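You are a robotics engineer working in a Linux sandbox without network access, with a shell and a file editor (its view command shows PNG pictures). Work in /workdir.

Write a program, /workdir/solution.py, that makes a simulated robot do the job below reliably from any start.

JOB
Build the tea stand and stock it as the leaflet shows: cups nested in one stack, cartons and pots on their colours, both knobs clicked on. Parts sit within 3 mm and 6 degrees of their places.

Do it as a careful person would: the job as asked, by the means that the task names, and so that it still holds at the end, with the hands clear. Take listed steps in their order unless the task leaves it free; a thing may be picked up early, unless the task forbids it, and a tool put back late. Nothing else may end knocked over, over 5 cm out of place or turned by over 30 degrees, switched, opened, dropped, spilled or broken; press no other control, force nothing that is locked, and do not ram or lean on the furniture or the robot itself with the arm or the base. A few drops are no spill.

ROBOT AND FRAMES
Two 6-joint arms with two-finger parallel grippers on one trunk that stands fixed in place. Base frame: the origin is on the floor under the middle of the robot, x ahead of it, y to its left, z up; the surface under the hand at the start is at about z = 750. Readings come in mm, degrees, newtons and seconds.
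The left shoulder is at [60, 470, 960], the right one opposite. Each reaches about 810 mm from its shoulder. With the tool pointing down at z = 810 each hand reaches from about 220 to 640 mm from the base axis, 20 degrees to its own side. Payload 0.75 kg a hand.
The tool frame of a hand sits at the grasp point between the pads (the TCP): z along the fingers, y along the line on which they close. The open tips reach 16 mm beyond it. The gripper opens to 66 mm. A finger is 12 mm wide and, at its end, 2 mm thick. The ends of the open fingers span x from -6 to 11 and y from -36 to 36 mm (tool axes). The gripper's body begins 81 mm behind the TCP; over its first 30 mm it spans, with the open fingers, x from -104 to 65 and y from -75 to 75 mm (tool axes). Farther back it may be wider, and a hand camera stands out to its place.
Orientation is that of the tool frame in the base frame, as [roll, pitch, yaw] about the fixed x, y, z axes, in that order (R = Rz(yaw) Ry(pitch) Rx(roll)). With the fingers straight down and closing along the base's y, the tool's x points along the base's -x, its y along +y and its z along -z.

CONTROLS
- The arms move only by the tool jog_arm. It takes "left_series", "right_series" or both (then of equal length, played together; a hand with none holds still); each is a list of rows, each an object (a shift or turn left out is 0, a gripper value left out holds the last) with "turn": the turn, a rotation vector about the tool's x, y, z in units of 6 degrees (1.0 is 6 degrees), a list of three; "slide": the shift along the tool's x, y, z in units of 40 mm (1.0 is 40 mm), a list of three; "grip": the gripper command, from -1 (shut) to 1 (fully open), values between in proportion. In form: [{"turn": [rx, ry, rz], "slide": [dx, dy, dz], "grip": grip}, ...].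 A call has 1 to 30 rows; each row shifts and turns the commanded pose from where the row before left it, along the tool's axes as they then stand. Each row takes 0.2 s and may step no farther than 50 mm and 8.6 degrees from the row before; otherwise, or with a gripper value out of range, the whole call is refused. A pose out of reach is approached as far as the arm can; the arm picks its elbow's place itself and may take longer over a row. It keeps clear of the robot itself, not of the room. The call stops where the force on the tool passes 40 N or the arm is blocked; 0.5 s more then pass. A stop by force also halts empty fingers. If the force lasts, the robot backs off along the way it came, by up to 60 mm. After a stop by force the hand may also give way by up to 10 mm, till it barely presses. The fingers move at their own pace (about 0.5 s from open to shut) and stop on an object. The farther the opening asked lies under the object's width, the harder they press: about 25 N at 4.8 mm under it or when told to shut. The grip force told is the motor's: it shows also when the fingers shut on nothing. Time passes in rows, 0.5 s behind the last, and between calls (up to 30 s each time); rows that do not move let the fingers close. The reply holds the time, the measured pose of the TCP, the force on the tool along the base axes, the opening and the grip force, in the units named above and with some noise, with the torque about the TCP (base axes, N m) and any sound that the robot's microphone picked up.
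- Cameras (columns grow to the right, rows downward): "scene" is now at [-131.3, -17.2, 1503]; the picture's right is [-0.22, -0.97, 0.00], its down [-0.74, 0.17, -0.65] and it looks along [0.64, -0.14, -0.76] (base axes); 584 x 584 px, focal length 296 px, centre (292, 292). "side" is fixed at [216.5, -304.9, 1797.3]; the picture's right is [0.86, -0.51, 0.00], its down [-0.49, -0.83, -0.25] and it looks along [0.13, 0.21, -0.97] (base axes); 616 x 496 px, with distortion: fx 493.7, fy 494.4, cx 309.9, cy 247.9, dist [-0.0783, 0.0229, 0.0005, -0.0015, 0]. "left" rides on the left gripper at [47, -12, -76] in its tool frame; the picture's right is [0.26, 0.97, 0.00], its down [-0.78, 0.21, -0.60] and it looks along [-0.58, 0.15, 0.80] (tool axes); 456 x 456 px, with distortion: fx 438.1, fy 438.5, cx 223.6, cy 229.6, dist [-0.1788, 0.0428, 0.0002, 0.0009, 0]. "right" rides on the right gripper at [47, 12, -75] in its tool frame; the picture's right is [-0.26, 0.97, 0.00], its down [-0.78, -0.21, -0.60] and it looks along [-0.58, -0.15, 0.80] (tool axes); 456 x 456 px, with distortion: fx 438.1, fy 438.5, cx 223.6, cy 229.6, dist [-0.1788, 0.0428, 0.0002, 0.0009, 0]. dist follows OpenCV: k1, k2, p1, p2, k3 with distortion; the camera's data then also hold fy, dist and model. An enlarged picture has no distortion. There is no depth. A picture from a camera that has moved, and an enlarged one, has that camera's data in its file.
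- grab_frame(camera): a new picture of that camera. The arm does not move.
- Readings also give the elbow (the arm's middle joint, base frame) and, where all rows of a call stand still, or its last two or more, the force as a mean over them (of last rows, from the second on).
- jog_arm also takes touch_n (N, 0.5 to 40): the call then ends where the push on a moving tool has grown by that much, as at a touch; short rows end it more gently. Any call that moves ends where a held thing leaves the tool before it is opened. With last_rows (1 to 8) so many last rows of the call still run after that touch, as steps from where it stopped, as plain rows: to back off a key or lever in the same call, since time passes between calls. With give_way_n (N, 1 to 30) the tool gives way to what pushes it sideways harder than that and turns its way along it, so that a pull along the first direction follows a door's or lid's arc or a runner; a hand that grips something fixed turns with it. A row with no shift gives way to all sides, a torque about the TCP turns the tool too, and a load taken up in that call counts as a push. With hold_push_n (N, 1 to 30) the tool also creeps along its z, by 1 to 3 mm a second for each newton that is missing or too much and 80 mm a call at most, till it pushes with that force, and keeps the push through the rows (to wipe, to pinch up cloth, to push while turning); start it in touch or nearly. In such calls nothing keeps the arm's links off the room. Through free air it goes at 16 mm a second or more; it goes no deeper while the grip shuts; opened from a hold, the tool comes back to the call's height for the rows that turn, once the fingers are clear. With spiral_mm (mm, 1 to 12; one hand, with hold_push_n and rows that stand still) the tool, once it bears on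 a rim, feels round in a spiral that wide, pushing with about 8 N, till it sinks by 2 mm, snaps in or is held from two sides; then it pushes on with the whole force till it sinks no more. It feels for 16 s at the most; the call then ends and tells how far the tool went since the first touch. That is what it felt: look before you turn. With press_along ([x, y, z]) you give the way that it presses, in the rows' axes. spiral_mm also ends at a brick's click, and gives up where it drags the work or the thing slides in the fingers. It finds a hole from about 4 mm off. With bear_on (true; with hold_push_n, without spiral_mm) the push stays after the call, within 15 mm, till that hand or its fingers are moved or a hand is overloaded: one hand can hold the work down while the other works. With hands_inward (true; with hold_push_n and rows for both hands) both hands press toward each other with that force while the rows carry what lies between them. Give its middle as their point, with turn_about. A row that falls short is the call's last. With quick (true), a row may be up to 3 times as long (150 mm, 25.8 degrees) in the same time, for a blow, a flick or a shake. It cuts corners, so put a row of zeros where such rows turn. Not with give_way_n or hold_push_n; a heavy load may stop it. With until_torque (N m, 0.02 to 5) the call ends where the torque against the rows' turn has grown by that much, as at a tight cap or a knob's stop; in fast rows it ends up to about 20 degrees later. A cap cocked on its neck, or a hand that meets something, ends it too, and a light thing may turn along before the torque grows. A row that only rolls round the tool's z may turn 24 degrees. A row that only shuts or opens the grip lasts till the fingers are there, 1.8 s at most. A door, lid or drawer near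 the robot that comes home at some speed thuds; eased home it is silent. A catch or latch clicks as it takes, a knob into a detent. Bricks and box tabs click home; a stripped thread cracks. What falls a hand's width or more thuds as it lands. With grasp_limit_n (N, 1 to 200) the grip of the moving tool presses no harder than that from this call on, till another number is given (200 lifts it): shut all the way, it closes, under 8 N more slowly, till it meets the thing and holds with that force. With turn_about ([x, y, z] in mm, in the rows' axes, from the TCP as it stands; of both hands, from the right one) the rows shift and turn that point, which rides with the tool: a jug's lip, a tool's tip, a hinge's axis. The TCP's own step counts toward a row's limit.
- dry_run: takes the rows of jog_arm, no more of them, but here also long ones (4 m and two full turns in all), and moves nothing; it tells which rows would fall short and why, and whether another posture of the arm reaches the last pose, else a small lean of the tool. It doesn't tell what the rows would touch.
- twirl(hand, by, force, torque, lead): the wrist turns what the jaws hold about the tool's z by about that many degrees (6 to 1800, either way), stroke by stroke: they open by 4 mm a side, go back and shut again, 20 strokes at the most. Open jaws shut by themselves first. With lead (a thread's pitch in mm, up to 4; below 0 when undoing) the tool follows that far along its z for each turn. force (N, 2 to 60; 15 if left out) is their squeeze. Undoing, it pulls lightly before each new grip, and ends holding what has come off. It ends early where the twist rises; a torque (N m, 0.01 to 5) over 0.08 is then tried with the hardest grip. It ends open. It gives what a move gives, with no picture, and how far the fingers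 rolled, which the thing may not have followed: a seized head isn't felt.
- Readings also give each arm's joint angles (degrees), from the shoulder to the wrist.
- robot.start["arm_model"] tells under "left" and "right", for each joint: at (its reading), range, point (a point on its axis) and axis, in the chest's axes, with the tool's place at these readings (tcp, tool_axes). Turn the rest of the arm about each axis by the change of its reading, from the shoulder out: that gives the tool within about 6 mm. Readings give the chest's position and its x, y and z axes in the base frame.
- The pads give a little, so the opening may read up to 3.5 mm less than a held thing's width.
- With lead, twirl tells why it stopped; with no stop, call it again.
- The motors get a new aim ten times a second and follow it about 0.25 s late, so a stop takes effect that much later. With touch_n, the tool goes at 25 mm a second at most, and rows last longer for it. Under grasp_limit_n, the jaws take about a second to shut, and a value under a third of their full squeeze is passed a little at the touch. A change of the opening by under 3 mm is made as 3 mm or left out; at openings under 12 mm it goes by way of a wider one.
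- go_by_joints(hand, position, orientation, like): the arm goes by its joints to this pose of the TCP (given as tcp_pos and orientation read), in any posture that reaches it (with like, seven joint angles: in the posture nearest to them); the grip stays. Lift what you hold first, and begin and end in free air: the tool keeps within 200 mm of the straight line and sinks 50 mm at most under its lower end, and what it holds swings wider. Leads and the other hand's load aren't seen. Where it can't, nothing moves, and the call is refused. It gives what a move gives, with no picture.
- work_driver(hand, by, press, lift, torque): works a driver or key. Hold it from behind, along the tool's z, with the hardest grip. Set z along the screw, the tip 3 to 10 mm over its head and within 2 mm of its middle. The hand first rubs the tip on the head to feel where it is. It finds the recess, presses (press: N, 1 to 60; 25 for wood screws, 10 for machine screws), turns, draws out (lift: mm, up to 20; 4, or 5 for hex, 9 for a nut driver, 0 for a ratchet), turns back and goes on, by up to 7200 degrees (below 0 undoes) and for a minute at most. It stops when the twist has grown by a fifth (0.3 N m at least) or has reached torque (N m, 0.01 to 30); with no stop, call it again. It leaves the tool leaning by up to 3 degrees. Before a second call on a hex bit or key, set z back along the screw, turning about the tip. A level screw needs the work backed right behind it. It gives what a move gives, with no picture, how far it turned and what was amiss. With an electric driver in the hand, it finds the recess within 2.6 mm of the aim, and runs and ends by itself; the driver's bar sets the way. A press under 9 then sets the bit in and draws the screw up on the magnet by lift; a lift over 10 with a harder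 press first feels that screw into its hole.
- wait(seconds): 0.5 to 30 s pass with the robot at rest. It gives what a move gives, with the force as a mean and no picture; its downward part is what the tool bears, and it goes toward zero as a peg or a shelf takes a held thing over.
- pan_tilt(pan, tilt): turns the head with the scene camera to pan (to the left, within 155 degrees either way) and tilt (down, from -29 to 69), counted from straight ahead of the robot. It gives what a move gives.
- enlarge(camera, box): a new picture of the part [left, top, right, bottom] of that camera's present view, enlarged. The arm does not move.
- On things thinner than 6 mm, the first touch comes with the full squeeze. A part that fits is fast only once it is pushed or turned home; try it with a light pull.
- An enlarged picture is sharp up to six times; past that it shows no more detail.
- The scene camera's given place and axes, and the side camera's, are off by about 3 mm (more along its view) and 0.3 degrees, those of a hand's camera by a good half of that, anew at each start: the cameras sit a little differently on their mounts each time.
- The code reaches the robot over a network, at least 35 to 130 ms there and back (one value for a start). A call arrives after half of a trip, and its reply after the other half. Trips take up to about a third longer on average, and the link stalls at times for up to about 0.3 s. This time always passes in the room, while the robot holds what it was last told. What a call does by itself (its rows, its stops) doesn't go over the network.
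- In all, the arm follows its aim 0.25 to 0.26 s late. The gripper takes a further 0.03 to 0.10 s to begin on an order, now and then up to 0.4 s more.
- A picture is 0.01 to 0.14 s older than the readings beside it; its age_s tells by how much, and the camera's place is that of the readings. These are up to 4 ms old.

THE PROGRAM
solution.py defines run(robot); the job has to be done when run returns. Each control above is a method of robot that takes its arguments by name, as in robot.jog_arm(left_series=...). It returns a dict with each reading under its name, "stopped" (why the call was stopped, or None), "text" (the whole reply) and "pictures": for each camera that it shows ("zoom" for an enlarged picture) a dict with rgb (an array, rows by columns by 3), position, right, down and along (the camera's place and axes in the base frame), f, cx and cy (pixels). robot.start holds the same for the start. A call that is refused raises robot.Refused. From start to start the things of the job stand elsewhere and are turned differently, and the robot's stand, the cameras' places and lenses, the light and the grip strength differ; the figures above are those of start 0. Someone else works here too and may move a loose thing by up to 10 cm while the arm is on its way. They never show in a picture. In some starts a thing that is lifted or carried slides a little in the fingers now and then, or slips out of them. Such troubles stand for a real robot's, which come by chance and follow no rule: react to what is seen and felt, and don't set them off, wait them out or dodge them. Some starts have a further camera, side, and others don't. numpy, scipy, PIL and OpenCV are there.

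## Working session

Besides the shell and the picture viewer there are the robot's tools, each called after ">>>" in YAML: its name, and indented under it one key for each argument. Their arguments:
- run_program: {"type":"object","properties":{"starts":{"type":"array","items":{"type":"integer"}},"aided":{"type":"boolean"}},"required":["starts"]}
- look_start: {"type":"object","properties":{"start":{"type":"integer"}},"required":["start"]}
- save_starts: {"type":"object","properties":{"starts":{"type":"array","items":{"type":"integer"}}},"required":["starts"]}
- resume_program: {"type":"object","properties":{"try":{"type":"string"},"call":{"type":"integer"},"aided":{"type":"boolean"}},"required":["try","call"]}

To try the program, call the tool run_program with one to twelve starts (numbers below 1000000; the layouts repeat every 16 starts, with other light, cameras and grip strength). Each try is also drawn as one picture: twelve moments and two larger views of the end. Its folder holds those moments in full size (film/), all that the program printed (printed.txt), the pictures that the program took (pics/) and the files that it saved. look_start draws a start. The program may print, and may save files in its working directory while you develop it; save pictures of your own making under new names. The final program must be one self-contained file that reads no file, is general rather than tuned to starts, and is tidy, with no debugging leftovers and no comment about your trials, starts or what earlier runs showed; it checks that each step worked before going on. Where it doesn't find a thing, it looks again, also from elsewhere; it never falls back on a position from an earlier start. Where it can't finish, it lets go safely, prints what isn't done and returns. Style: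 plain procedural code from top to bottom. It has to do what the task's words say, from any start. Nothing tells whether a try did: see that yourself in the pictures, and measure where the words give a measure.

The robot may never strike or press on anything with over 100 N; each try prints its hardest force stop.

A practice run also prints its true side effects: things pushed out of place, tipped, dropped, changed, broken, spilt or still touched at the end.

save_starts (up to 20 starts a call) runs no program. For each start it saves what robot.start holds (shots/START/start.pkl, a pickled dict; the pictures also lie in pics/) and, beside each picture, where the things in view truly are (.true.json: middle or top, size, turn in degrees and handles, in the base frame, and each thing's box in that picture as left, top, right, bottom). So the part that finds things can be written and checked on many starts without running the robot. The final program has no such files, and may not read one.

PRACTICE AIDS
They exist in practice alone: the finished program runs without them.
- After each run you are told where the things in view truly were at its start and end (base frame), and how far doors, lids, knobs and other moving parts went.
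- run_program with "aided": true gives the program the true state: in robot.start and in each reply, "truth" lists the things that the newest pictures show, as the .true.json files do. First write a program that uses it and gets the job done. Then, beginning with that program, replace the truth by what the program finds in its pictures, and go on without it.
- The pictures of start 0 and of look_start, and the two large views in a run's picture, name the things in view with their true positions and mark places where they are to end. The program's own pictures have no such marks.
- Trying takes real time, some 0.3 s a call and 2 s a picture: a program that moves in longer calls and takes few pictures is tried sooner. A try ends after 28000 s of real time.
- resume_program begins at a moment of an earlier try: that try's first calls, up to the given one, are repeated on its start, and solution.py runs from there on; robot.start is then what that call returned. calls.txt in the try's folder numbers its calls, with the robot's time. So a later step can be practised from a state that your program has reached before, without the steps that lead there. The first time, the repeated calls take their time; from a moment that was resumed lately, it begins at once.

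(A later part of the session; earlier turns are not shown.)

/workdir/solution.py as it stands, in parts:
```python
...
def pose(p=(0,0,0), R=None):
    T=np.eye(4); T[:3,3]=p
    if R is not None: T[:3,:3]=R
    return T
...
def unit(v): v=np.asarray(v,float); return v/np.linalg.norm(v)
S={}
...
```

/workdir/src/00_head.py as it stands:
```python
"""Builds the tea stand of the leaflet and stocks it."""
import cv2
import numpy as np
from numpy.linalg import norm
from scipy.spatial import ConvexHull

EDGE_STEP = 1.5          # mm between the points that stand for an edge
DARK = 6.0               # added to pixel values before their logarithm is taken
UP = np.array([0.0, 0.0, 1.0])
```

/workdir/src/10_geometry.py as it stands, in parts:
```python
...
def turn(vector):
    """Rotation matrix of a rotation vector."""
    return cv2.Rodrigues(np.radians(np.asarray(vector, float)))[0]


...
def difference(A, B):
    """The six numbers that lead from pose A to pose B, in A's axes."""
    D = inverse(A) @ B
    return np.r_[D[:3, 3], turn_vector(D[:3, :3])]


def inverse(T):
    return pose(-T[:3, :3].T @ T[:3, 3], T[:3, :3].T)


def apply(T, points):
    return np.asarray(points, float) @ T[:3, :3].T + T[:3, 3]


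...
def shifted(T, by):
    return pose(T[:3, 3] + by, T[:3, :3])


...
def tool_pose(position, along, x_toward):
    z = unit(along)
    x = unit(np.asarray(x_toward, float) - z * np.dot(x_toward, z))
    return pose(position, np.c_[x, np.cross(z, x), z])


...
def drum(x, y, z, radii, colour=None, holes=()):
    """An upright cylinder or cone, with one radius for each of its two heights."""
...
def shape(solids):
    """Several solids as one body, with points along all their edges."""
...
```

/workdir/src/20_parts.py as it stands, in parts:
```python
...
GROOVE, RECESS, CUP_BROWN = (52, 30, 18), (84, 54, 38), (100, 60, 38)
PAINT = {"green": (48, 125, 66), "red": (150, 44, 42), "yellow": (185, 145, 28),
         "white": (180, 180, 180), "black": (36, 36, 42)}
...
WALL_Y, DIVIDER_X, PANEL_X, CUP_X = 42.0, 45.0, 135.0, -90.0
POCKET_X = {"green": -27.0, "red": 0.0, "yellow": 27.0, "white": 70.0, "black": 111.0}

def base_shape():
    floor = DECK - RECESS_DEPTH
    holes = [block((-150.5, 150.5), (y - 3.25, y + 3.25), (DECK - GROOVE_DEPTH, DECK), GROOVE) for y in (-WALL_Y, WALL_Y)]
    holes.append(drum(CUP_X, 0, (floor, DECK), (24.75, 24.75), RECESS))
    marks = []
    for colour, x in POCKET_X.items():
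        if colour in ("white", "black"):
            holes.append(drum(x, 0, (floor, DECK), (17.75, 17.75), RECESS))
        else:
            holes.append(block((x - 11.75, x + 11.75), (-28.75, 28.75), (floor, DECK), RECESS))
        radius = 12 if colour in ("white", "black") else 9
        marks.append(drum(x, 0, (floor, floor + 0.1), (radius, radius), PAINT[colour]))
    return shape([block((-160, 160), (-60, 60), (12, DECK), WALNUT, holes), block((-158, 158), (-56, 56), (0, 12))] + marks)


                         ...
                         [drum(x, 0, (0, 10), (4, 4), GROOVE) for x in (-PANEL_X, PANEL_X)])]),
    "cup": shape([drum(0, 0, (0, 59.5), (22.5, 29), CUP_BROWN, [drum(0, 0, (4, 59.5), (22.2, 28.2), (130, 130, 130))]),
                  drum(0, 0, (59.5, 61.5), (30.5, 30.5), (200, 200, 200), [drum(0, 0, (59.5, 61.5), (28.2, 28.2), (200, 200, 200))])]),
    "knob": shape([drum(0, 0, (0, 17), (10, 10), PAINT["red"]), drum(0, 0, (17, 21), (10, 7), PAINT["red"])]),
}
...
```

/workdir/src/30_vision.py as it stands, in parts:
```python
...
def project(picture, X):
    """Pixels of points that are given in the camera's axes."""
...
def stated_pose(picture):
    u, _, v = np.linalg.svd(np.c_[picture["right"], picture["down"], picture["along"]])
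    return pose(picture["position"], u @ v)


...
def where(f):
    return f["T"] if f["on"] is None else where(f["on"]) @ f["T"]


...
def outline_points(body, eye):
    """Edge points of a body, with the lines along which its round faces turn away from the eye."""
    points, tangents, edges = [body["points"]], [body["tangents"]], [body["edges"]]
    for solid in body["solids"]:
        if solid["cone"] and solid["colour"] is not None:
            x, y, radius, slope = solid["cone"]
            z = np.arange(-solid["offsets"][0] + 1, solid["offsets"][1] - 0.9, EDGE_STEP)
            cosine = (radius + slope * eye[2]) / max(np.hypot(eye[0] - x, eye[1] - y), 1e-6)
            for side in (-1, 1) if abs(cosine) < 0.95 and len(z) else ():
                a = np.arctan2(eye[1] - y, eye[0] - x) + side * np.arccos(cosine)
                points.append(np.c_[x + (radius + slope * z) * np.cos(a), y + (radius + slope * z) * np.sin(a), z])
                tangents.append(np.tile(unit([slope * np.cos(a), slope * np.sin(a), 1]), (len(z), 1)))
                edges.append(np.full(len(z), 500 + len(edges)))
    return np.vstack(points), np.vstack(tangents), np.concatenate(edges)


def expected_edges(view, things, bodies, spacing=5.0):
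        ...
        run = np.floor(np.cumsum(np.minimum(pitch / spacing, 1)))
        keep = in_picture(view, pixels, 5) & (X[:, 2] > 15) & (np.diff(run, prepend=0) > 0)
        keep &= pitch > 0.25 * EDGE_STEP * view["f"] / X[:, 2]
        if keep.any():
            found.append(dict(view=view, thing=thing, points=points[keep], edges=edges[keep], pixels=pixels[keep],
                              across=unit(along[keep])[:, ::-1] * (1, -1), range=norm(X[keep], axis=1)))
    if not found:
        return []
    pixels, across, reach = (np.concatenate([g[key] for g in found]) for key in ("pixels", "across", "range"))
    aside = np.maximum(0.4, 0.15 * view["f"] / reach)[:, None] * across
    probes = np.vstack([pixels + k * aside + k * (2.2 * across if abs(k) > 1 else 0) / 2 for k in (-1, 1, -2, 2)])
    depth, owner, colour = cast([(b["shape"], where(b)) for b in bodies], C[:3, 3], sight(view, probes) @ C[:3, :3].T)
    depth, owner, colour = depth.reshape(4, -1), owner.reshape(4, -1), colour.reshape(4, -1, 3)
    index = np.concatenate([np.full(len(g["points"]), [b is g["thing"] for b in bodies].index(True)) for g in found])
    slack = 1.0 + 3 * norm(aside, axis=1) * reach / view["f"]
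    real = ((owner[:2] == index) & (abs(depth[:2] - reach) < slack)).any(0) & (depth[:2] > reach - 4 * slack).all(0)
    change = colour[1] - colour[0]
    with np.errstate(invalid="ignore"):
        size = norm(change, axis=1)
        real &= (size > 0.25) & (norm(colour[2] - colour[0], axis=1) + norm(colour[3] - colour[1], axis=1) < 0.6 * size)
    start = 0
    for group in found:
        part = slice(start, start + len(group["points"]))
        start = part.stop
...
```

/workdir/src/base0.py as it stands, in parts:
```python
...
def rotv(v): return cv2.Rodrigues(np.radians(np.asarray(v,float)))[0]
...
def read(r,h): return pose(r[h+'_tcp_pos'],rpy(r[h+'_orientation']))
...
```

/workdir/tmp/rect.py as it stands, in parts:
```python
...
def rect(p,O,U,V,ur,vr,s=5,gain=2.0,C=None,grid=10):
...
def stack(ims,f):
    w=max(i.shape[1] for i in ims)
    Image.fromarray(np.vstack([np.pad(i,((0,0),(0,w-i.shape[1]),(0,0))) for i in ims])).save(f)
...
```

View /workdir/tmp/a.png

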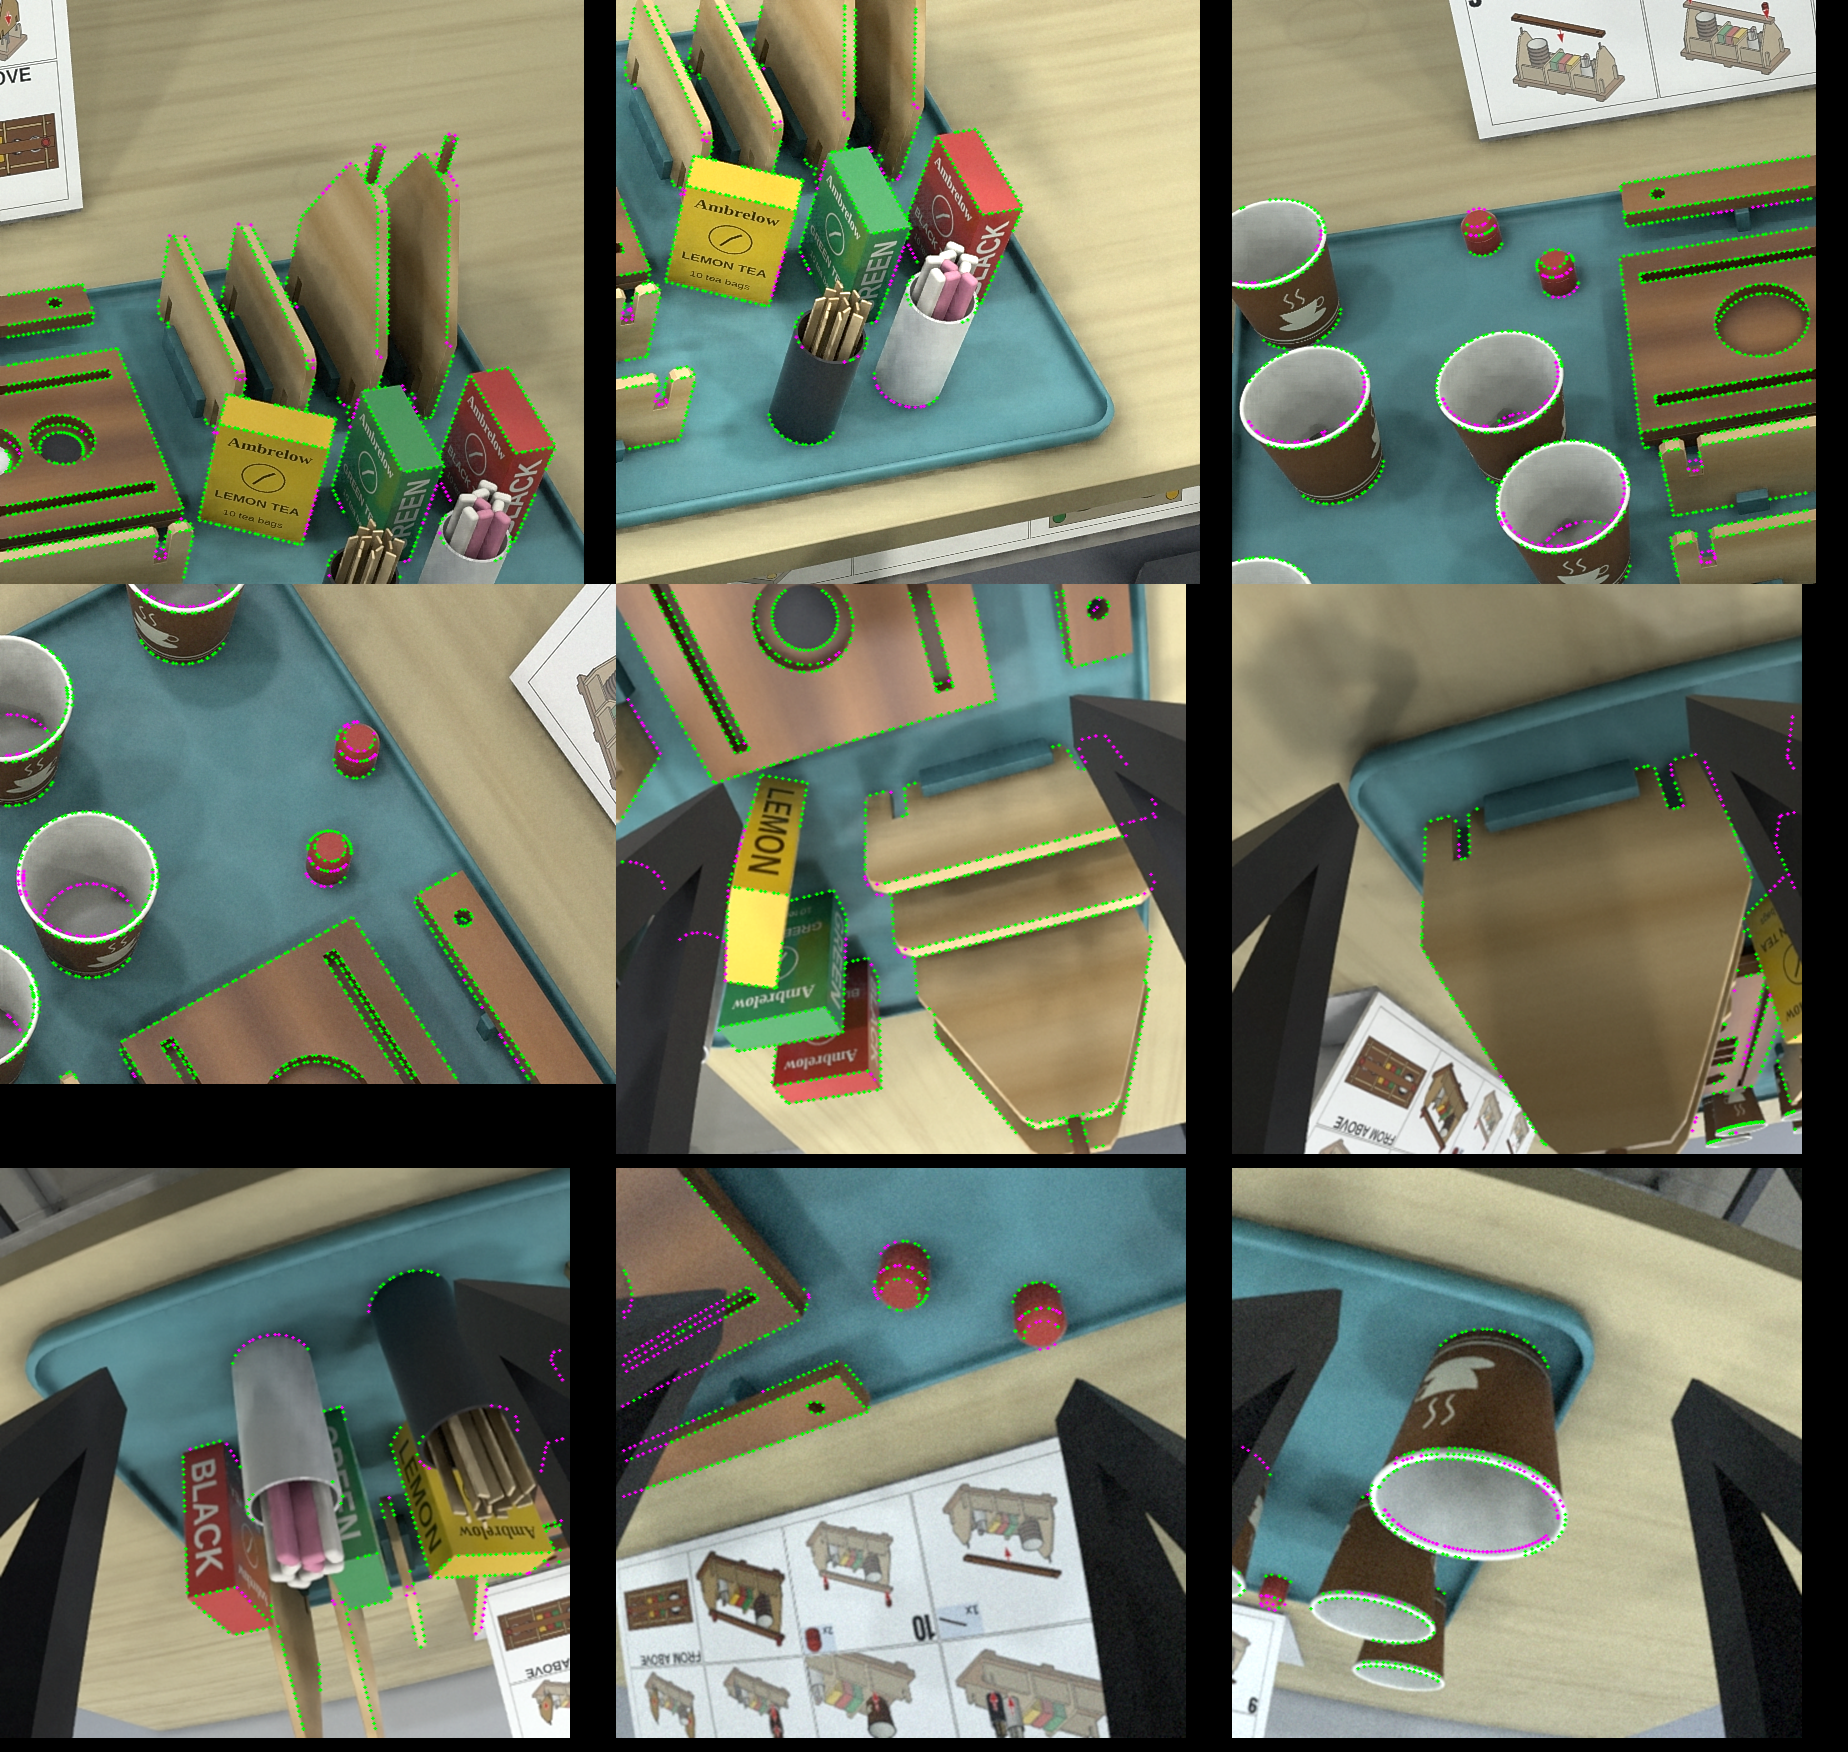

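```bash
cd /workdir; python3 - <<'EOF'
import re
s=open('src/30_vision.py').read()
s=s.replace('''    pixels, across, reach = (np.concatenate([g[key] for g in found]) for key in ("pixels", "across", "range"))''','''    pixels, across, reach, edges = (np.concatenate([g[key] for g in found]) for key in ("pixels", "across", "range", "edges"))''')
s=s.replace('''    real = ((owner[:2] == index) & (abs(depth[:2] - reach) < slack)).any(0) & (depth[:2] > reach - 4 * slack).all(0)''','''    slack = np.where(edges >= ROUND_EDGE, slack + 6, slack)
    real = ((owner[:2] == index) & (abs(depth[:2] - reach) < slack)).any(0) & (depth[:2] > reach - slack - 5).all(0)''')
s=s.replace("500 + len(edges)","ROUND_EDGE + len(edges)")
open('src/30_vision.py','w').write(s)
s=open('src/00_head.py').read()
s=s.replace("DARK = 6.0 ","ROUND_EDGE = 500         # edges numbered from here on are outlines of round faces\nDARK = 6.0 ")
open('src/00_head.py','w').write(s)
s=open('src/20_parts.py').read()
s=s.replace('"white": 70.0, "black": 111.0','"white": 69.6, "black": 110.6').replace("(floor, floor + 0.1)","(floor, floor + 0.3)")
s=s.replace('''    "cup": shape([drum(0, 0, (0, 59.5), (22.5, 29), CUP_BROWN, [drum(0, 0, (4, 59.5), (22.2, 28.2), (130, 130, 130))]),
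                  drum(0, 0, (59.5, 61.5), (30.5, 30.5), (200, 200, 200), [drum(0, 0, (59.5, 61.5), (28.2, 28.2), (200, 200, 200))])]),
    "knob": shape([drum(0, 0, (0, 17), (10, 10), PAINT["red"]), drum(0, 0, (17, 21), (10, 7), PAINT["red"])]),''','''    "cup": shape([drum(0, 0, (0, 60), (22.5, 29.2), CUP_BROWN, [drum(0, 0, (4, 60), (22.5, 28.9))]),
                  drum(0, 0, (60, 61.8), (30.7, 30.7), (200, 200, 200), [drum(0, 0, (60, 61.8), (28.9, 28.9))])]),
    "knob": shape([drum(0, 0, (0, 16), (10, 10), PAINT["red"]), drum(0, 0, (16, 20), (10, 7), PAINT["red"])]),''')
open('src/20_parts.py','w').write(s)
EOF
python3 tmp/t1.py wall divider panel cup knob white black | tail -n +31
cat > tmp/t2.py <<'EOF'
exec(open('/workdir/tmp/rect.py').read().split("if __name__")[0])
L=pickle.load(open('/workdir/runs/004_start0/log.pkl','rb')); P=[l[2] for l in L if l[0]=='pic']
C=pickle.load(open('/workdir/tmp/C.pkl','rb'))
def on_tool(p,h,O,U,V,ur,vr,**k):
    T=read(p['r'],h); return rect(p,T[:3,:3]@O+T[:3,3],T[:3,:3]@U,T[:3,:3]@V,ur,vr,**k)
a=on_tool(P[18],'right',[0,33,0],[1,0,0],[0,0,-1],(-50,40),(-25,90),s=5,gain=4)
b=on_tool(P[18],'right',[0,-33,0],[1,0,0],[0,0,-1],(-50,40),(-25,90),s=5,gain=4)
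a2=on_tool(P[29],'left',[0,33,0],[1,0,0],[0,0,-1],(-50,40),(-25,90),s=5,gain=4)
c=on_tool(P[31],'right',[0,0,0],[1,0,0],[0,0,-1],(-140,110),(-40,260),s=2.5,gain=3,grid=20)
d=on_tool(P[34],'right',[0,0,0],[0,1,0],[0,0,-1],(-110,110),(-40,260),s=2.5,gain=3,grid=20)
e=on_tool(P[32],'right',[0,0,0],[0,1,0],[0,0,-1],(-110,110),(-40,260),s=2.5,gain=3,grid=20)
R=rotv([0,0,-91]); U,V,W=R.T; B=np.array([467,-141,755.])
f=rect(P[29],B-160*U,V,W,(-10,80),(-20,95),C=C[29],s=5,gain=3)
stack([np.hstack([a,b,a2,f]),np.hstack([c,d,e])],'/workdir/tmp/b.png')
EOF
python3 tmp/t2.py
```

```text
black [  0.42 155.  ] [ 215.9 -148.2    0.     0.    -0.     0. ]
white [  0.68 156.  ] [ 277.34 -137.95    0.     -0.     -0.     -0.  ]
wall
  line [0. 3. 0.] [1. 0. 0.] 201 0.07 [ 0.   -0.5   0.98]
  line [ 0.  3. 36.] [-1.  0.  0.] 118 0.11 [-0.   -0.49  0.38]
  line [-138.3    0.    36. ] [0. 1. 0.] 29 0.0 [-0.52  0.    0.01]
  line [-150.    0.   54.] [0. 1. 0.] 29 1.0 [-0.03 -0.   -0.52]
  line [-150.   -3.   45.] [ 0.  0. -1.] 48 1.0 [-0.1   0.26 -0.  ]
  line [-138.3   -3.    45. ] [0. 0. 1.] 10 0.1 [-0.44 -0.03 -0.  ]
  line [-144.2   -3.    56. ] [-1.  0.  0.] 41 1.0 [ 0.    0.13 -0.25]
  line [-138.3    3.    45. ] [0. 0. 1.] 10 0.9 [-0.16 -0.17  0.  ]
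  line [-48.3   0.   36. ] [0. 1. 0.] 11 0.18 [ 0.25  0.   -0.04]
  line [-90.  -3.  56.] [-1.  0.  0.] 438 0.97 [ 0.    0.14 -0.25]
  line [-48.3   3.   45. ] [0. 0. 1.] 14 0.93 [-0.03 -0.24 -0.  ]
  line [-41.7   0.   36. ] [0. 1. 0.] 16 0.0 [-0.21  0.   -0.02]
  line [ 0. -3. 56.] [-1.  0.  0.] 589 0.94 [ 0.    0.1  -0.19]
  line [48.3  0.  36. ] [0. 1. 0.] 21 0.0 [-0.56  0.   -0.14]
  line [131.7   0.   54. ] [0. 1. 0.] 14 1.0 [ 0.16 -0.    0.11]
  line [ 0. -3.  0.] [1. 0. 0.] 1129 0.95 [-0.   -0.27  0.56]
  line [48.3 -3.  45. ] [ 0.  0. -1.] 26 0.46 [-0.15  0.3   0.  ]
  line [131.7  -3.   45. ] [0. 0. 1.] 50 0.56 [ 0.02  0.22 -0.  ]
  line [90. -3. 56.] [-1.  0.  0.] 578 0.94 [ 0.    0.1  -0.16]
  line [48.3  3.  45. ] [ 0.  0. -1.] 32 0.97 [ 0.26 -0.19 -0.  ]
  line [150.   0.  54.] [0. 1. 0.] 21 0.95 [-0.02 -0.   -0.22]
  line [144.2  -3.   56. ] [-1.  0.  0.] 47 0.91 [ 0.    0.07 -0.18]
  line [138.3   3.   45. ] [ 0.  0. -1.] 41 0.85 [ 0.18 -0.55 -0.  ]
  line [ 0. -3. 36.] [-1.  0.  0.] 129 0.02 [0.   0.01 0.25]
  line [-150.    3.   18.] [ 0.  0. -1.] 12 0.92 [ 0.04 -0.18  0.  ]
divider
  line [-0. -3. 66.] [-1.  0.  0.] 345 0.96 [0.   0.15 0.02]
  line [-54.  -3.  65.] [-0.9  0.  -0.4] 15 0.6 [ 0.17  0.09 -0.33]
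  line [58.   3.  42.3] [0. 0. 1.] 81 0.88 [ 0.12 -0.17  0.  ]
  line [-0.  3. 66.] [-1.  0.  0.] 543 0.96 [-0.   -0.17 -0.14]
  line [-54.   3.  65.] [-0.9  0.  -0.4] 26 0.69 [ 0.41 -0.08 -0.81]
  line [-57.   3.  62.] [-0.4  0.  -0.9] 14 0.43 [ 0.21  0.37 -0.1 ]
  line [-45.3   3.   13. ] [0. 0. 1.] 12 0.08 [-0.37 -0.09  0.  ]
  line [38.7  3.  13. ] [0. 0. 1.] 21 0.48 [-0.17  0.42  0.  ]
  line [51.6  3.   0. ] [1. 0. 0.] 21 0.76 [0.   0.16 0.07]
  line [-56.   0.  64.] [0. 1. 0.] 33 0.0 [-0.48  0.   -1.37]
  line [-58.   0.  60.] [0. 1. 0.] 38 0.39 [-0.21  0.   -0.07]
panel
  sil z 138 45 dr -0.11
  sil z 150 45 dr -0.09
  line [39.  -3.  95.5] [-0.5  0.   0.9] 49 0.98 [0.02 0.16 0.01]
  line [ 17.  -3. 133.] [-0.8  0.   0.6] 12 1.0 [-0.02  0.19 -0.03]
  line [39.   3.  95.5] [-0.5  0.   0.9] 87 0.9 [-0.08 -0.33 -0.04]
  line [ 17.   3. 133.] [-0.8  0.   0.6] 13 0.92 [0.06 0.22 0.09]
  line [-58.  -3.  13.] [ 0.  0. -1.] 35 0.74 [-0.08  0.23  0.  ]
  line [-51.6   3.    0. ] [1. 0. 0.] 17 0.65 [-0.    0.    0.22]
  line [-45.3   3.   13. ] [0. 0. 1.] 27 0.78 [-0.43 -0.16 -0.  ]
  line [-38.7   0.    1.5] [0. 1. 0.] 10 0.7 [-0.1   0.    0.22]
  line [-0.  3.  0.] [1. 0. 0.] 17 0.76 [-0.   -0.05  0.32]
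  ring [ -0.  -0. 135.] 3.0 26 1.0 [-0.02  0.44 -0.15 -0.03]
  ring [ -0.  -0. 157.] 3.0 42 0.43 [-0.32 -0.22 -0.21  0.06]
  line [-20.   0. 131.] [0. 1. 0.] 11 0.18 [ 0.19 -0.    0.01]
cup
  sil z 6 114 dr -0.06
  sil z 18 115 dr 0.09
  sil z 30 122 dr 0.21
  sil z 42 76 dr 0.33
  sil z 54 21 dr 0.41
  ring [-0. -0.  0.] 22.5 381 0.98 [ 0.26  0.41  0.05 -0.01]
  ring [ 0.  0. 60.] 30.7 592 0.98 [-0.14  0.25  0.01 -0.1 ]
  ring [ 0.   0.  61.8] 30.7 671 0.97 [ 0.04 -0.16 -0.12 -0.08]
knob
  sil z 6 75 dr -0.34
  sil z 18 20 dr -0.1
  ring [-0. -0.  0.] 10.0 124 1.0 [-0.12  0.22  0.01 -0.04]
  ring [-0. -0. 16.] 10.0 157 0.6 [-0.21 -0.3   0.01 -0.14]
  ring [-0. -0. 16.] 10.0 158 0.58 [-0.13 -0.61 -0.03 -0.08]
  ring [-0.  0. 20.] 7.0 155 0.87 [-0.   -0.17  0.   -0.01]
white
  sil z 6 18 dr 0.08
  sil z 18 17 dr 0.06
  sil z 30 22 dr 0.07
  sil z 42 21 dr 0.06
  sil z 54 26 dr 0.08
  ring [-0. -0.  0.] 17.0 62 0.26 [ 0.05  1.45 -0.12 -0.04]
  ring [-0. -0. 70.] 17.0 55 0.95 [ 0.08  0.2  -0.1  -0.01]
black
  sil z 6 36 dr -0.44
  sil z 18 39 dr -0.66
  sil z 30 37 dr -0.14
  sil z 42 36 dr -0.2
  sil z 54 33 dr -0.07
  sil z 66 22 dr -0.05
  ring [-0. -0.  0.] 17.0 95 0.68 [-0.03  0.35 -0.15 -0.13]
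  ring [-0. -0. 70.] 17.0 75 0.35 [-0.07 -0.66 -0.21 -0.21]
```

View /workdir/tmp/b.png

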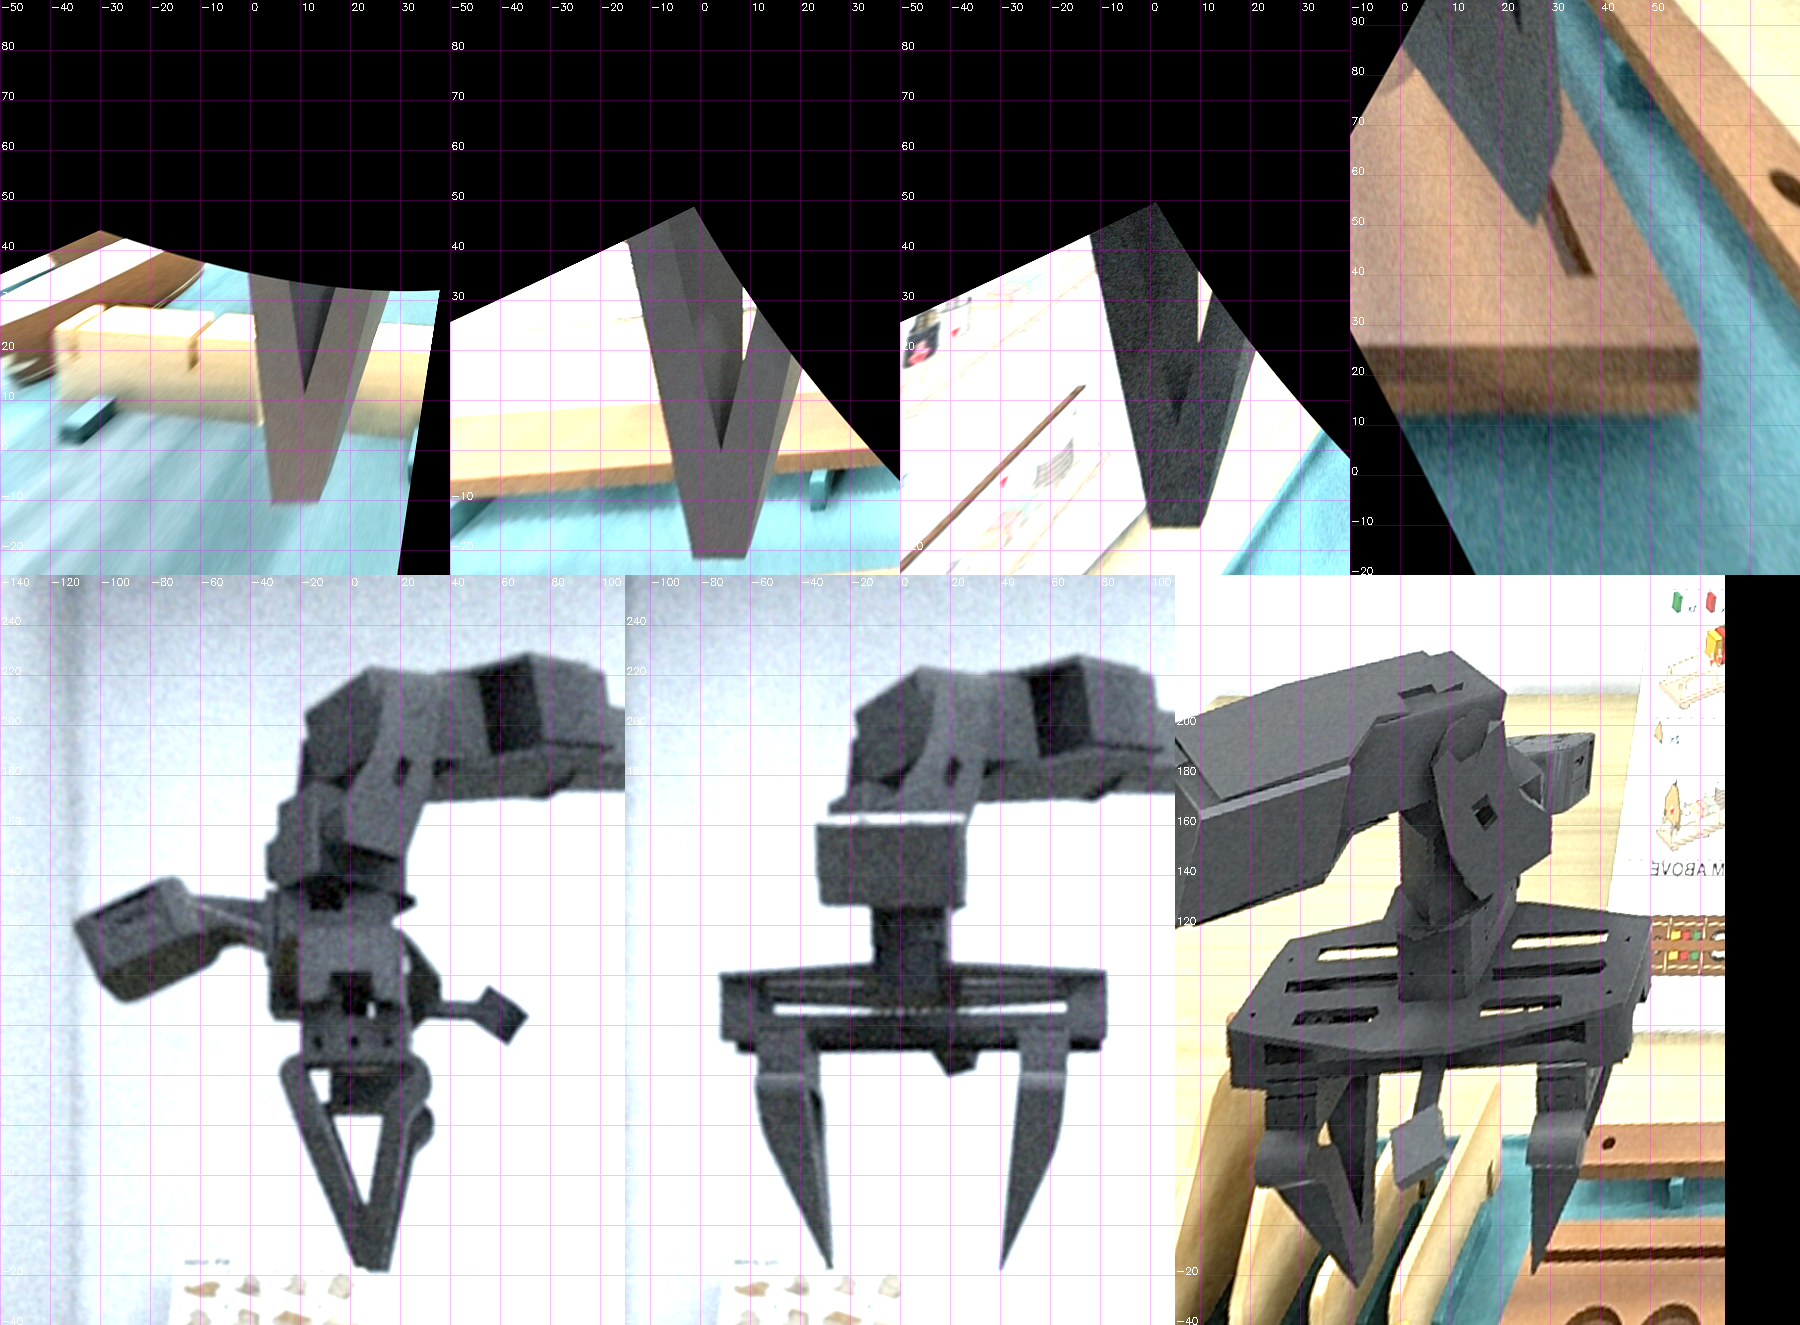

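```bash
cd /workdir; cat > src/40_arm.py <<'EOF'
# ---------------------------------------------------------------- the arms' build
# Joint angles here: heading, lean of the upper arm, bend of the elbow, forearm roll, wrist bend, tool roll.

def arm_build(start, hand):
    model = start["arm_model"][hand]
    points = np.array(model["point"])
    shoulder, elbow, wrist = points[1], points[3], points[5]
    return dict(shoulder=shoulder @ np.array(start["chest axes"]) + start["chest position"],
                lengths=(norm(elbow - shoulder), norm(wrist - elbow), norm(np.array(model["tcp"]) - wrist)))


def links(arm, q):
    """Poses of upper arm, forearm, wrist housing, wrist and tool; each has its z along the link."""
    upper_length, fore_length, hand_length = arm["lengths"]
    upper = pose(arm["shoulder"], turn((0, 0, q[0])) @ turn((0, q[1], 0)))
    fore = upper @ pose((0, 0, upper_length), turn((0, q[2], 0)))
    housing = fore @ pose((0, 0, fore_length), turn((0, 0, q[3])))
    wrist = housing @ pose(rotation=turn((0, q[4], 0)))
    return upper, fore, housing, wrist, wrist @ pose((0, 0, hand_length), turn((0, 0, q[5])))


def joints_for(arm, T):
    """Joint angles, elbow up, that put the tool at T or as near as the stretched arm gets."""
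    upper, fore, hand = arm["lengths"]
    wrist = T[:3, 3] - hand * T[:3, 2] - arm["shoulder"]
    reach = norm(wrist)
    heading = np.degrees(np.arctan2(wrist[1], wrist[0]))
    bend = np.arccos(np.clip((reach ** 2 - upper ** 2 - fore ** 2) / (2 * upper * fore), -1, 1))
    lean = np.arccos(wrist[2] / reach) - np.arctan2(fore * np.sin(bend), upper + fore * np.cos(bend))
    R = (turn((0, 0, heading)) @ turn((0, np.degrees(lean + bend), 0))).T @ T[:3, :3]
    rest = np.arctan2(R[1, 2], R[0, 2]), np.arccos(np.clip(R[2, 2], -1, 1)), np.arctan2(R[2, 1], -R[2, 0])
    return np.r_[heading, np.degrees([lean, bend, *rest])]


def reading_of(reply, hand):
    roll, pitch, yaw = reply[hand + "_orientation"]
    return pose(reply[hand + "_tcp_pos"], turn((0, 0, yaw)) @ turn((0, pitch, 0)) @ turn((roll, 0, 0)))


def rows_along(poses, stride=35.0, swing=7.0):
    """Rows for jog_arm that lead through the poses, starting at the first."""
    rows = []
    for A, B in zip(poses, poses[1:]):
        shift, spin = B[:3, 3] - A[:3, 3], difference(A, B)[3:]
        count = max(1, int(np.ceil(max(norm(shift) / stride, norm(spin) / swing))))
        for i in range(count):
            axes = A[:3, :3] @ turn(spin * i / count)
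            rows.append({"slide": (shift @ axes / count / 40).tolist(), "turn": (spin / count / 6).tolist()})
    return rows


EOF
cat > src/e2.py <<'EOF'
import pickle,time
def run(robot):
    t0=time.time(); log=[]; S={'r':robot.start}
    arms={h:arm_build(robot.start,h) for h in('left','right')}
    cmd={h:reading_of(robot.start,h) for h in arms}
    strip=lambda r:{k:v for k,v in r.items() if k not in('pictures','truth','text')}
    def go(h,*Ts,grip=None):
        rows=rows_along([cmd[h]]+list(Ts))
        if grip is not None: rows[0]['grip']=grip
        while rows:
            r=robot.jog_arm(**{h+'_series':rows[:30]}); rows=rows[30:]
            if r['stopped']: print('STOP',r['stopped'])
        cmd[h]=Ts[-1]; S['r']=r; return r
    def pic(h,tag,c=None,box=None):
        c=c or h
        p=robot.grab_frame(camera=c)['pictures'][c] if box is None else robot.enlarge(camera=c,box=box)['pictures']['zoom']
        log.append(dict(p,cam=c,hand=h,tag=tag,cmd=cmd[h].copy(),r=strip(S['r'])))
    B=[t for t in robot.start['truth'] if t['name']=='stand base'][0]; c=np.array(B['centre'])
    park={'left':tool_pose([250,400,1080],[0,0,-1],[-1,0,0]),'right':tool_pose([250,-550,1080],[0,0,-1],[-1,0,0])}
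    for h in arms: go(h,park[h])
    sp=robot.start['pictures']['scene']
    for dy in (-230,0,230):
        u,v=project(sp,apply(inverse(stated_pose(sp)),[c+[-20,dy,20]]))[0]; w=int(sp['f']*.2)
        pic('left','scene','scene',[int(u-w),int(v-w),int(u+w),int(v+w)])
    rng=np.random.default_rng(1)
    for h,s in (('right',-1),('left',1)):
        arm=arms[h]
        go(h,tool_pose([330,s*330,1100],[.6,-s*.5,-.4],[0,0,-1]))
        for g in (1,.3,-.3,-.8):
            go(h,cmd[h],cmd[h],cmd[h],grip=g); pic(h,'finger')
        go(h,cmd[h],grip=1)
        n=0
        while n<14:
            p=c+[rng.uniform(-150,40),s*rng.uniform(-60,170),rng.uniform(150,200)]
            z=unit([rng.uniform(-.3,.9),-s*rng.uniform(-.1,.9),-1]); a=rng.uniform(-np.pi,np.pi)
            T=tool_pose(p,z,[np.cos(a),np.sin(a),0]); q=joints_for(arm,T)
            look=T[:3,:3]@[-.58,0,.8]; cam=apply(T,[47,0,-76])
            if q[2]<22 or abs(q[5])>165 or not 20<q[4]<115 or look@unit(c-cam)<.95: continue
            n+=1; q0=joints_for(arm,cmd[h]); m=int(abs(q-q0).max()/6)+1
            go(h,*[shifted(links(arm,q0+(q-q0)*i/m)[-1],[0,0,50*np.sin(np.pi*i/m)]) for i in range(1,m+1)]); pic(h,'pose')
            if n in(3,9):
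                for sg in (1,-1,1,-1):
                    go(h,links(arm,q-sg*np.array([1.5,1.5,-2,4,3,4]))[-1],links(arm,q-sg*np.array([1.5,1.5,-2,4,3,4]))[-1],links(arm,q-sg*np.array([.7,.7,-1,2,1.5,2]))[-1],T); pic(h,'dither%+d'%sg)
                S['r']=robot.wait(seconds=2); pic(h,'waited')
        q=joints_for(arm,park[h]); q0=joints_for(arm,cmd[h]); m=int(abs(q-q0).max()/6)+1
        go(h,*[shifted(links(arm,q0+(q-q0)*i/m)[-1],[0,0,50*np.sin(np.pi*i/m)]) for i in range(1,m+1)])
    pickle.dump((robot.start,log),open('log.pkl','wb')); print('real',t0,time.time()-t0)
EOF
cat src/[0-9]*.py src/e2.py > solution.py
```

```text
(no output)
```

>>> run_program:
  starts: [0,3,9,14]
  aided: true

```text
start 0: the program ran to its end; ended at 222 s after 131 calls; force stops 0; side effects: none; picture: runs/005_start0/film.png
truly, at the start (base frame, mm): stand base middle [467.0, -141.0, 768.0], turned -91.0 degrees; long wall middle [374.0, -139.0, 783.0], turned -91.0 degrees; long wall middle [321.0, -139.0, 783.0], turned -91.0 degrees; short divider middle [515.0, -347.0, 788.0], turned -91.0 degrees; short divider middle [514.0, -387.0, 788.0], turned -91.0 degrees; tall end panel middle [514.0, -427.0, 833.0], turned -91.0 degrees; tall end panel middle [513.0, -467.0, 833.0], turned -91.0 degrees; top rail middle [570.0, -142.0, 776.0], turned -91.0 degrees; small tea cup middle [321.0, 199.0, 786.0], turned -145.0 degrees; small tea cup middle [441.0, 175.0, 786.0], turned -91.0 degrees; small tea cup middle [548.0, 196.0, 786.0], turned 22.0 degrees; small tea cup middle [355.0, 57.0, 786.0], turned 1.0 degrees; small tea cup middle [429.0, 82.0, 786.0], turned -91.0 degrees; tea carton middle [392.0, -405.0, 794.0], turned -91.0 degrees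; tea carton middle [391.0, -465.0, 794.0], turned -91.0 degrees; tea carton middle [410.0, -345.0, 794.0], turned 149.0 degrees
truly, at the end (base frame, mm): stand base middle [467.0, -141.0, 768.0], turned -91.0 degrees; long wall middle [374.0, -139.0, 783.0], turned -91.0 degrees; long wall middle [321.0, -139.0, 783.0], turned -91.0 degrees; short divider middle [515.0, -347.0, 788.0], turned -91.0 degrees; short divider middle [514.0, -387.0, 788.0], turned -91.0 degrees; tall end panel middle [514.0, -427.0, 833.0], turned -91.0 degrees; tall end panel middle [513.0, -467.0, 833.0], turned -91.0 degrees; top rail middle [570.0, -142.0, 776.0], turned -91.0 degrees; small tea cup middle [321.0, 199.0, 786.0], turned -145.0 degrees; small tea cup middle [441.0, 175.0, 786.0], turned -91.0 degrees; small tea cup middle [548.0, 196.0, 786.0], turned 22.0 degrees; small tea cup middle [355.0, 57.0, 786.0], turned 1.0 degrees; small tea cup middle [429.0, 82.0, 786.0], turned -91.0 degrees; tea carton middle [392.0, -405.0, 794.0], turned -91.0 degrees; tea carton middle [391.0, -465.0, 794.0], turned -91.0 degrees; tea carton middle [410.0, -345.0, 794.0], turned 149.0 degrees
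real 1798109593.542137 185.5448453426361

start 3: the program ran to its end; ended at 235 s after 134 calls; force stops 0; side effects: none; picture: runs/005_start3/film.png
truly, at the start (base frame, mm): stand base middle [471.0, 13.0, 768.0], turned -89.0 degrees; long wall middle [378.0, 13.0, 783.0], turned -89.0 degrees; long wall middle [325.0, 12.0, 783.0], turned -89.0 degrees; short divider middle [524.0, -191.0, 788.0], turned -89.0 degrees; short divider middle [524.0, -231.0, 788.0], turned -89.0 degrees; tall end panel middle [524.0, -271.0, 833.0], turned -89.0 degrees; tall end panel middle [525.0, -311.0, 833.0], turned -89.0 degrees; top rail middle [574.0, 14.0, 776.0], turned -89.0 degrees; small tea cup middle [337.0, 327.0, 786.0], turned -89.0 degrees; small tea cup middle [437.0, 328.0, 786.0], turned -89.0 degrees; small tea cup middle [539.0, 340.0, 786.0], turned 78.0 degrees; small tea cup middle [333.0, 234.0, 786.0], turned -89.0 degrees; small tea cup middle [428.0, 235.0, 786.0], turned -89.0 degrees; tea carton middle [420.0, -241.0, 794.0], turned 98.0 degrees; tea carton middle [417.0, -323.0, 794.0], turned 116.0 degrees; tea carton middle [402.0, -192.0, 794.0], turned -89.0 degrees
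truly, at the end (base frame, mm): stand base middle [471.0, 13.0, 768.0], turned -89.0 degrees; long wall middle [378.0, 13.0, 783.0], turned -89.0 degrees; long wall middle [325.0, 12.0, 783.0], turned -89.0 degrees; short divider middle [524.0, -191.0, 788.0], turned -89.0 degrees; short divider middle [524.0, -231.0, 788.0], turned -89.0 degrees; tall end panel middle [524.0, -271.0, 833.0], turned -89.0 degrees; tall end panel middle [525.0, -311.0, 833.0], turned -89.0 degrees; top rail middle [574.0, 14.0, 776.0], turned -89.0 degrees; small tea cup middle [337.0, 327.0, 786.0], turned -89.0 degrees; small tea cup middle [437.0, 328.0, 786.0], turned -89.0 degrees; small tea cup middle [539.0, 340.0, 786.0], turned 78.0 degrees; small tea cup middle [333.0, 234.0, 786.0], turned -89.0 degrees; small tea cup middle [428.0, 235.0, 786.0], turned -89.0 degrees; tea carton middle [420.0, -241.0, 794.0], turned 98.0 degrees; tea carton middle [417.0, -323.0, 794.0], turned 116.0 degrees; tea carton middle [402.0, -192.0, 794.0], turned -89.0 degrees
real 1798109593.1859374 192.16013646125793

start 9: the program ran to its end; ended at 226 s after 133 calls; force stops 0; side effects: none; picture: runs/005_start9/film.png
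truly, at the start (base frame, mm): stand base middle [484.0, 38.0, 768.0], turned -90.0 degrees; long wall middle [391.0, 37.0, 783.0], turned -90.0 degrees; long wall middle [338.0, 37.0, 783.0], turned -90.0 degrees; short divider middle [535.0, -167.0, 788.0], turned -90.0 degrees; short divider middle [535.0, -207.0, 788.0], turned -90.0 degrees; tall end panel middle [535.0, -247.0, 833.0], turned -90.0 degrees; tall end panel middle [535.0, -287.0, 833.0], turned -90.0 degrees; top rail middle [587.0, 38.0, 776.0], turned -90.0 degrees; small tea cup middle [328.0, 368.0, 786.0], turned 17.0 degrees; small tea cup middle [453.0, 353.0, 786.0], turned -90.0 degrees; small tea cup middle [553.0, 353.0, 786.0], turned -90.0 degrees; small tea cup middle [348.0, 259.0, 786.0], turned -90.0 degrees; small tea cup middle [443.0, 260.0, 786.0], turned -90.0 degrees; tea carton middle [413.0, -228.0, 794.0], turned -90.0 degrees; tea carton middle [413.0, -288.0, 794.0], turned -90.0 degrees; tea carton middle [434.0, -172.0, 794.0], turned -72.0 degrees
truly, at the end (base frame, mm): stand base middle [484.0, 38.0, 768.0], turned -90.0 degrees; long wall middle [391.0, 37.0, 783.0], turned -90.0 degrees; long wall middle [338.0, 37.0, 783.0], turned -90.0 degrees; short divider middle [535.0, -167.0, 788.0], turned -90.0 degrees; short divider middle [535.0, -207.0, 788.0], turned -90.0 degrees; tall end panel middle [535.0, -247.0, 833.0], turned -90.0 degrees; tall end panel middle [535.0, -287.0, 833.0], turned -90.0 degrees; top rail middle [587.0, 38.0, 776.0], turned -90.0 degrees; small tea cup middle [328.0, 368.0, 786.0], turned 17.0 degrees; small tea cup middle [453.0, 353.0, 786.0], turned -90.0 degrees; small tea cup middle [553.0, 353.0, 786.0], turned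 -90.0 degrees; small tea cup middle [348.0, 259.0, 786.0], turned -90.0 degrees; small tea cup middle [443.0, 260.0, 786.0], turned -90.0 degrees; tea carton middle [413.0, -228.0, 794.0], turned -90.0 degrees; tea carton middle [413.0, -288.0, 794.0], turned -90.0 degrees; tea carton middle [434.0, -172.0, 794.0], turned -72.0 degrees
real 1798109593.766386 185.38620376586914

start 14: the program ran to its end; ended at 256 s after 136 calls; force stops 0; side effects: none; picture: runs/005_start14/film.png
truly, at the start (base frame, mm): stand base middle [465.0, -92.0, 768.0], turned -91.0 degrees; long wall middle [372.0, -90.0, 783.0], turned -91.0 degrees; long wall middle [319.0, -90.0, 783.0], turned -91.0 degrees; short divider middle [513.0, -297.0, 788.0], turned -91.0 degrees; short divider middle [512.0, -337.0, 788.0], turned -91.0 degrees; tall end panel middle [511.0, -377.0, 833.0], turned -91.0 degrees; tall end panel middle [511.0, -417.0, 833.0], turned -91.0 degrees; top rail middle [568.0, -93.0, 776.0], turned -91.0 degrees; small tea cup middle [338.0, 225.0, 786.0], turned -91.0 degrees; small tea cup middle [438.0, 224.0, 786.0], turned -91.0 degrees; small tea cup middle [538.0, 222.0, 786.0], turned -91.0 degrees; small tea cup middle [332.0, 132.0, 786.0], turned -91.0 degrees; small tea cup middle [427.0, 131.0, 786.0], turned -91.0 degrees; tea carton middle [390.0, -356.0, 794.0], turned -91.0 degrees; tea carton middle [414.0, -423.0, 794.0], turned -168.0 degrees; tea carton middle [391.0, -296.0, 794.0], turned -91.0 degrees
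truly, at the end (base frame, mm): stand base middle [465.0, -92.0, 768.0], turned -91.0 degrees; long wall middle [372.0, -90.0, 783.0], turned -91.0 degrees; long wall middle [319.0, -90.0, 783.0], turned -91.0 degrees; short divider middle [513.0, -297.0, 788.0], turned -91.0 degrees; short divider middle [512.0, -337.0, 788.0], turned -91.0 degrees; tall end panel middle [511.0, -377.0, 833.0], turned -91.0 degrees; tall end panel middle [511.0, -417.0, 833.0], turned -91.0 degrees; top rail middle [568.0, -93.0, 776.0], turned -91.0 degrees; small tea cup middle [338.0, 225.0, 786.0], turned -91.0 degrees; small tea cup middle [438.0, 224.0, 786.0], turned -91.0 degrees; small tea cup middle [538.0, 222.0, 786.0], turned -91.0 degrees; small tea cup middle [332.0, 132.0, 786.0], turned -91.0 degrees; small tea cup middle [427.0, 131.0, 786.0], turned -91.0 degrees; tea carton middle [390.0, -356.0, 794.0], turned -91.0 degrees; tea carton middle [414.0, -423.0, 794.0], turned -168.0 degrees; tea carton middle [391.0, -296.0, 794.0], turned -91.0 degrees
real 1798109593.9107692 210.60411310195923
```

```bash
cd /workdir; ls runs; tail -n 3 runs/00[5-8]*/printed.txt
```

```text
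002_start0
003_start0
004_start0
005_start0
005_start14
005_start3
005_start9
==> runs/005_start0/printed.txt <==
real 1798109593.542137 185.5448453426361

==> runs/005_start14/printed.txt <==
real 1798109593.9107692 210.60411310195923

==> runs/005_start3/printed.txt <==
real 1798109593.1859374 192.16013646125793

==> runs/005_start9/printed.txt <==
real 1798109593.766386 185.38620376586914
```

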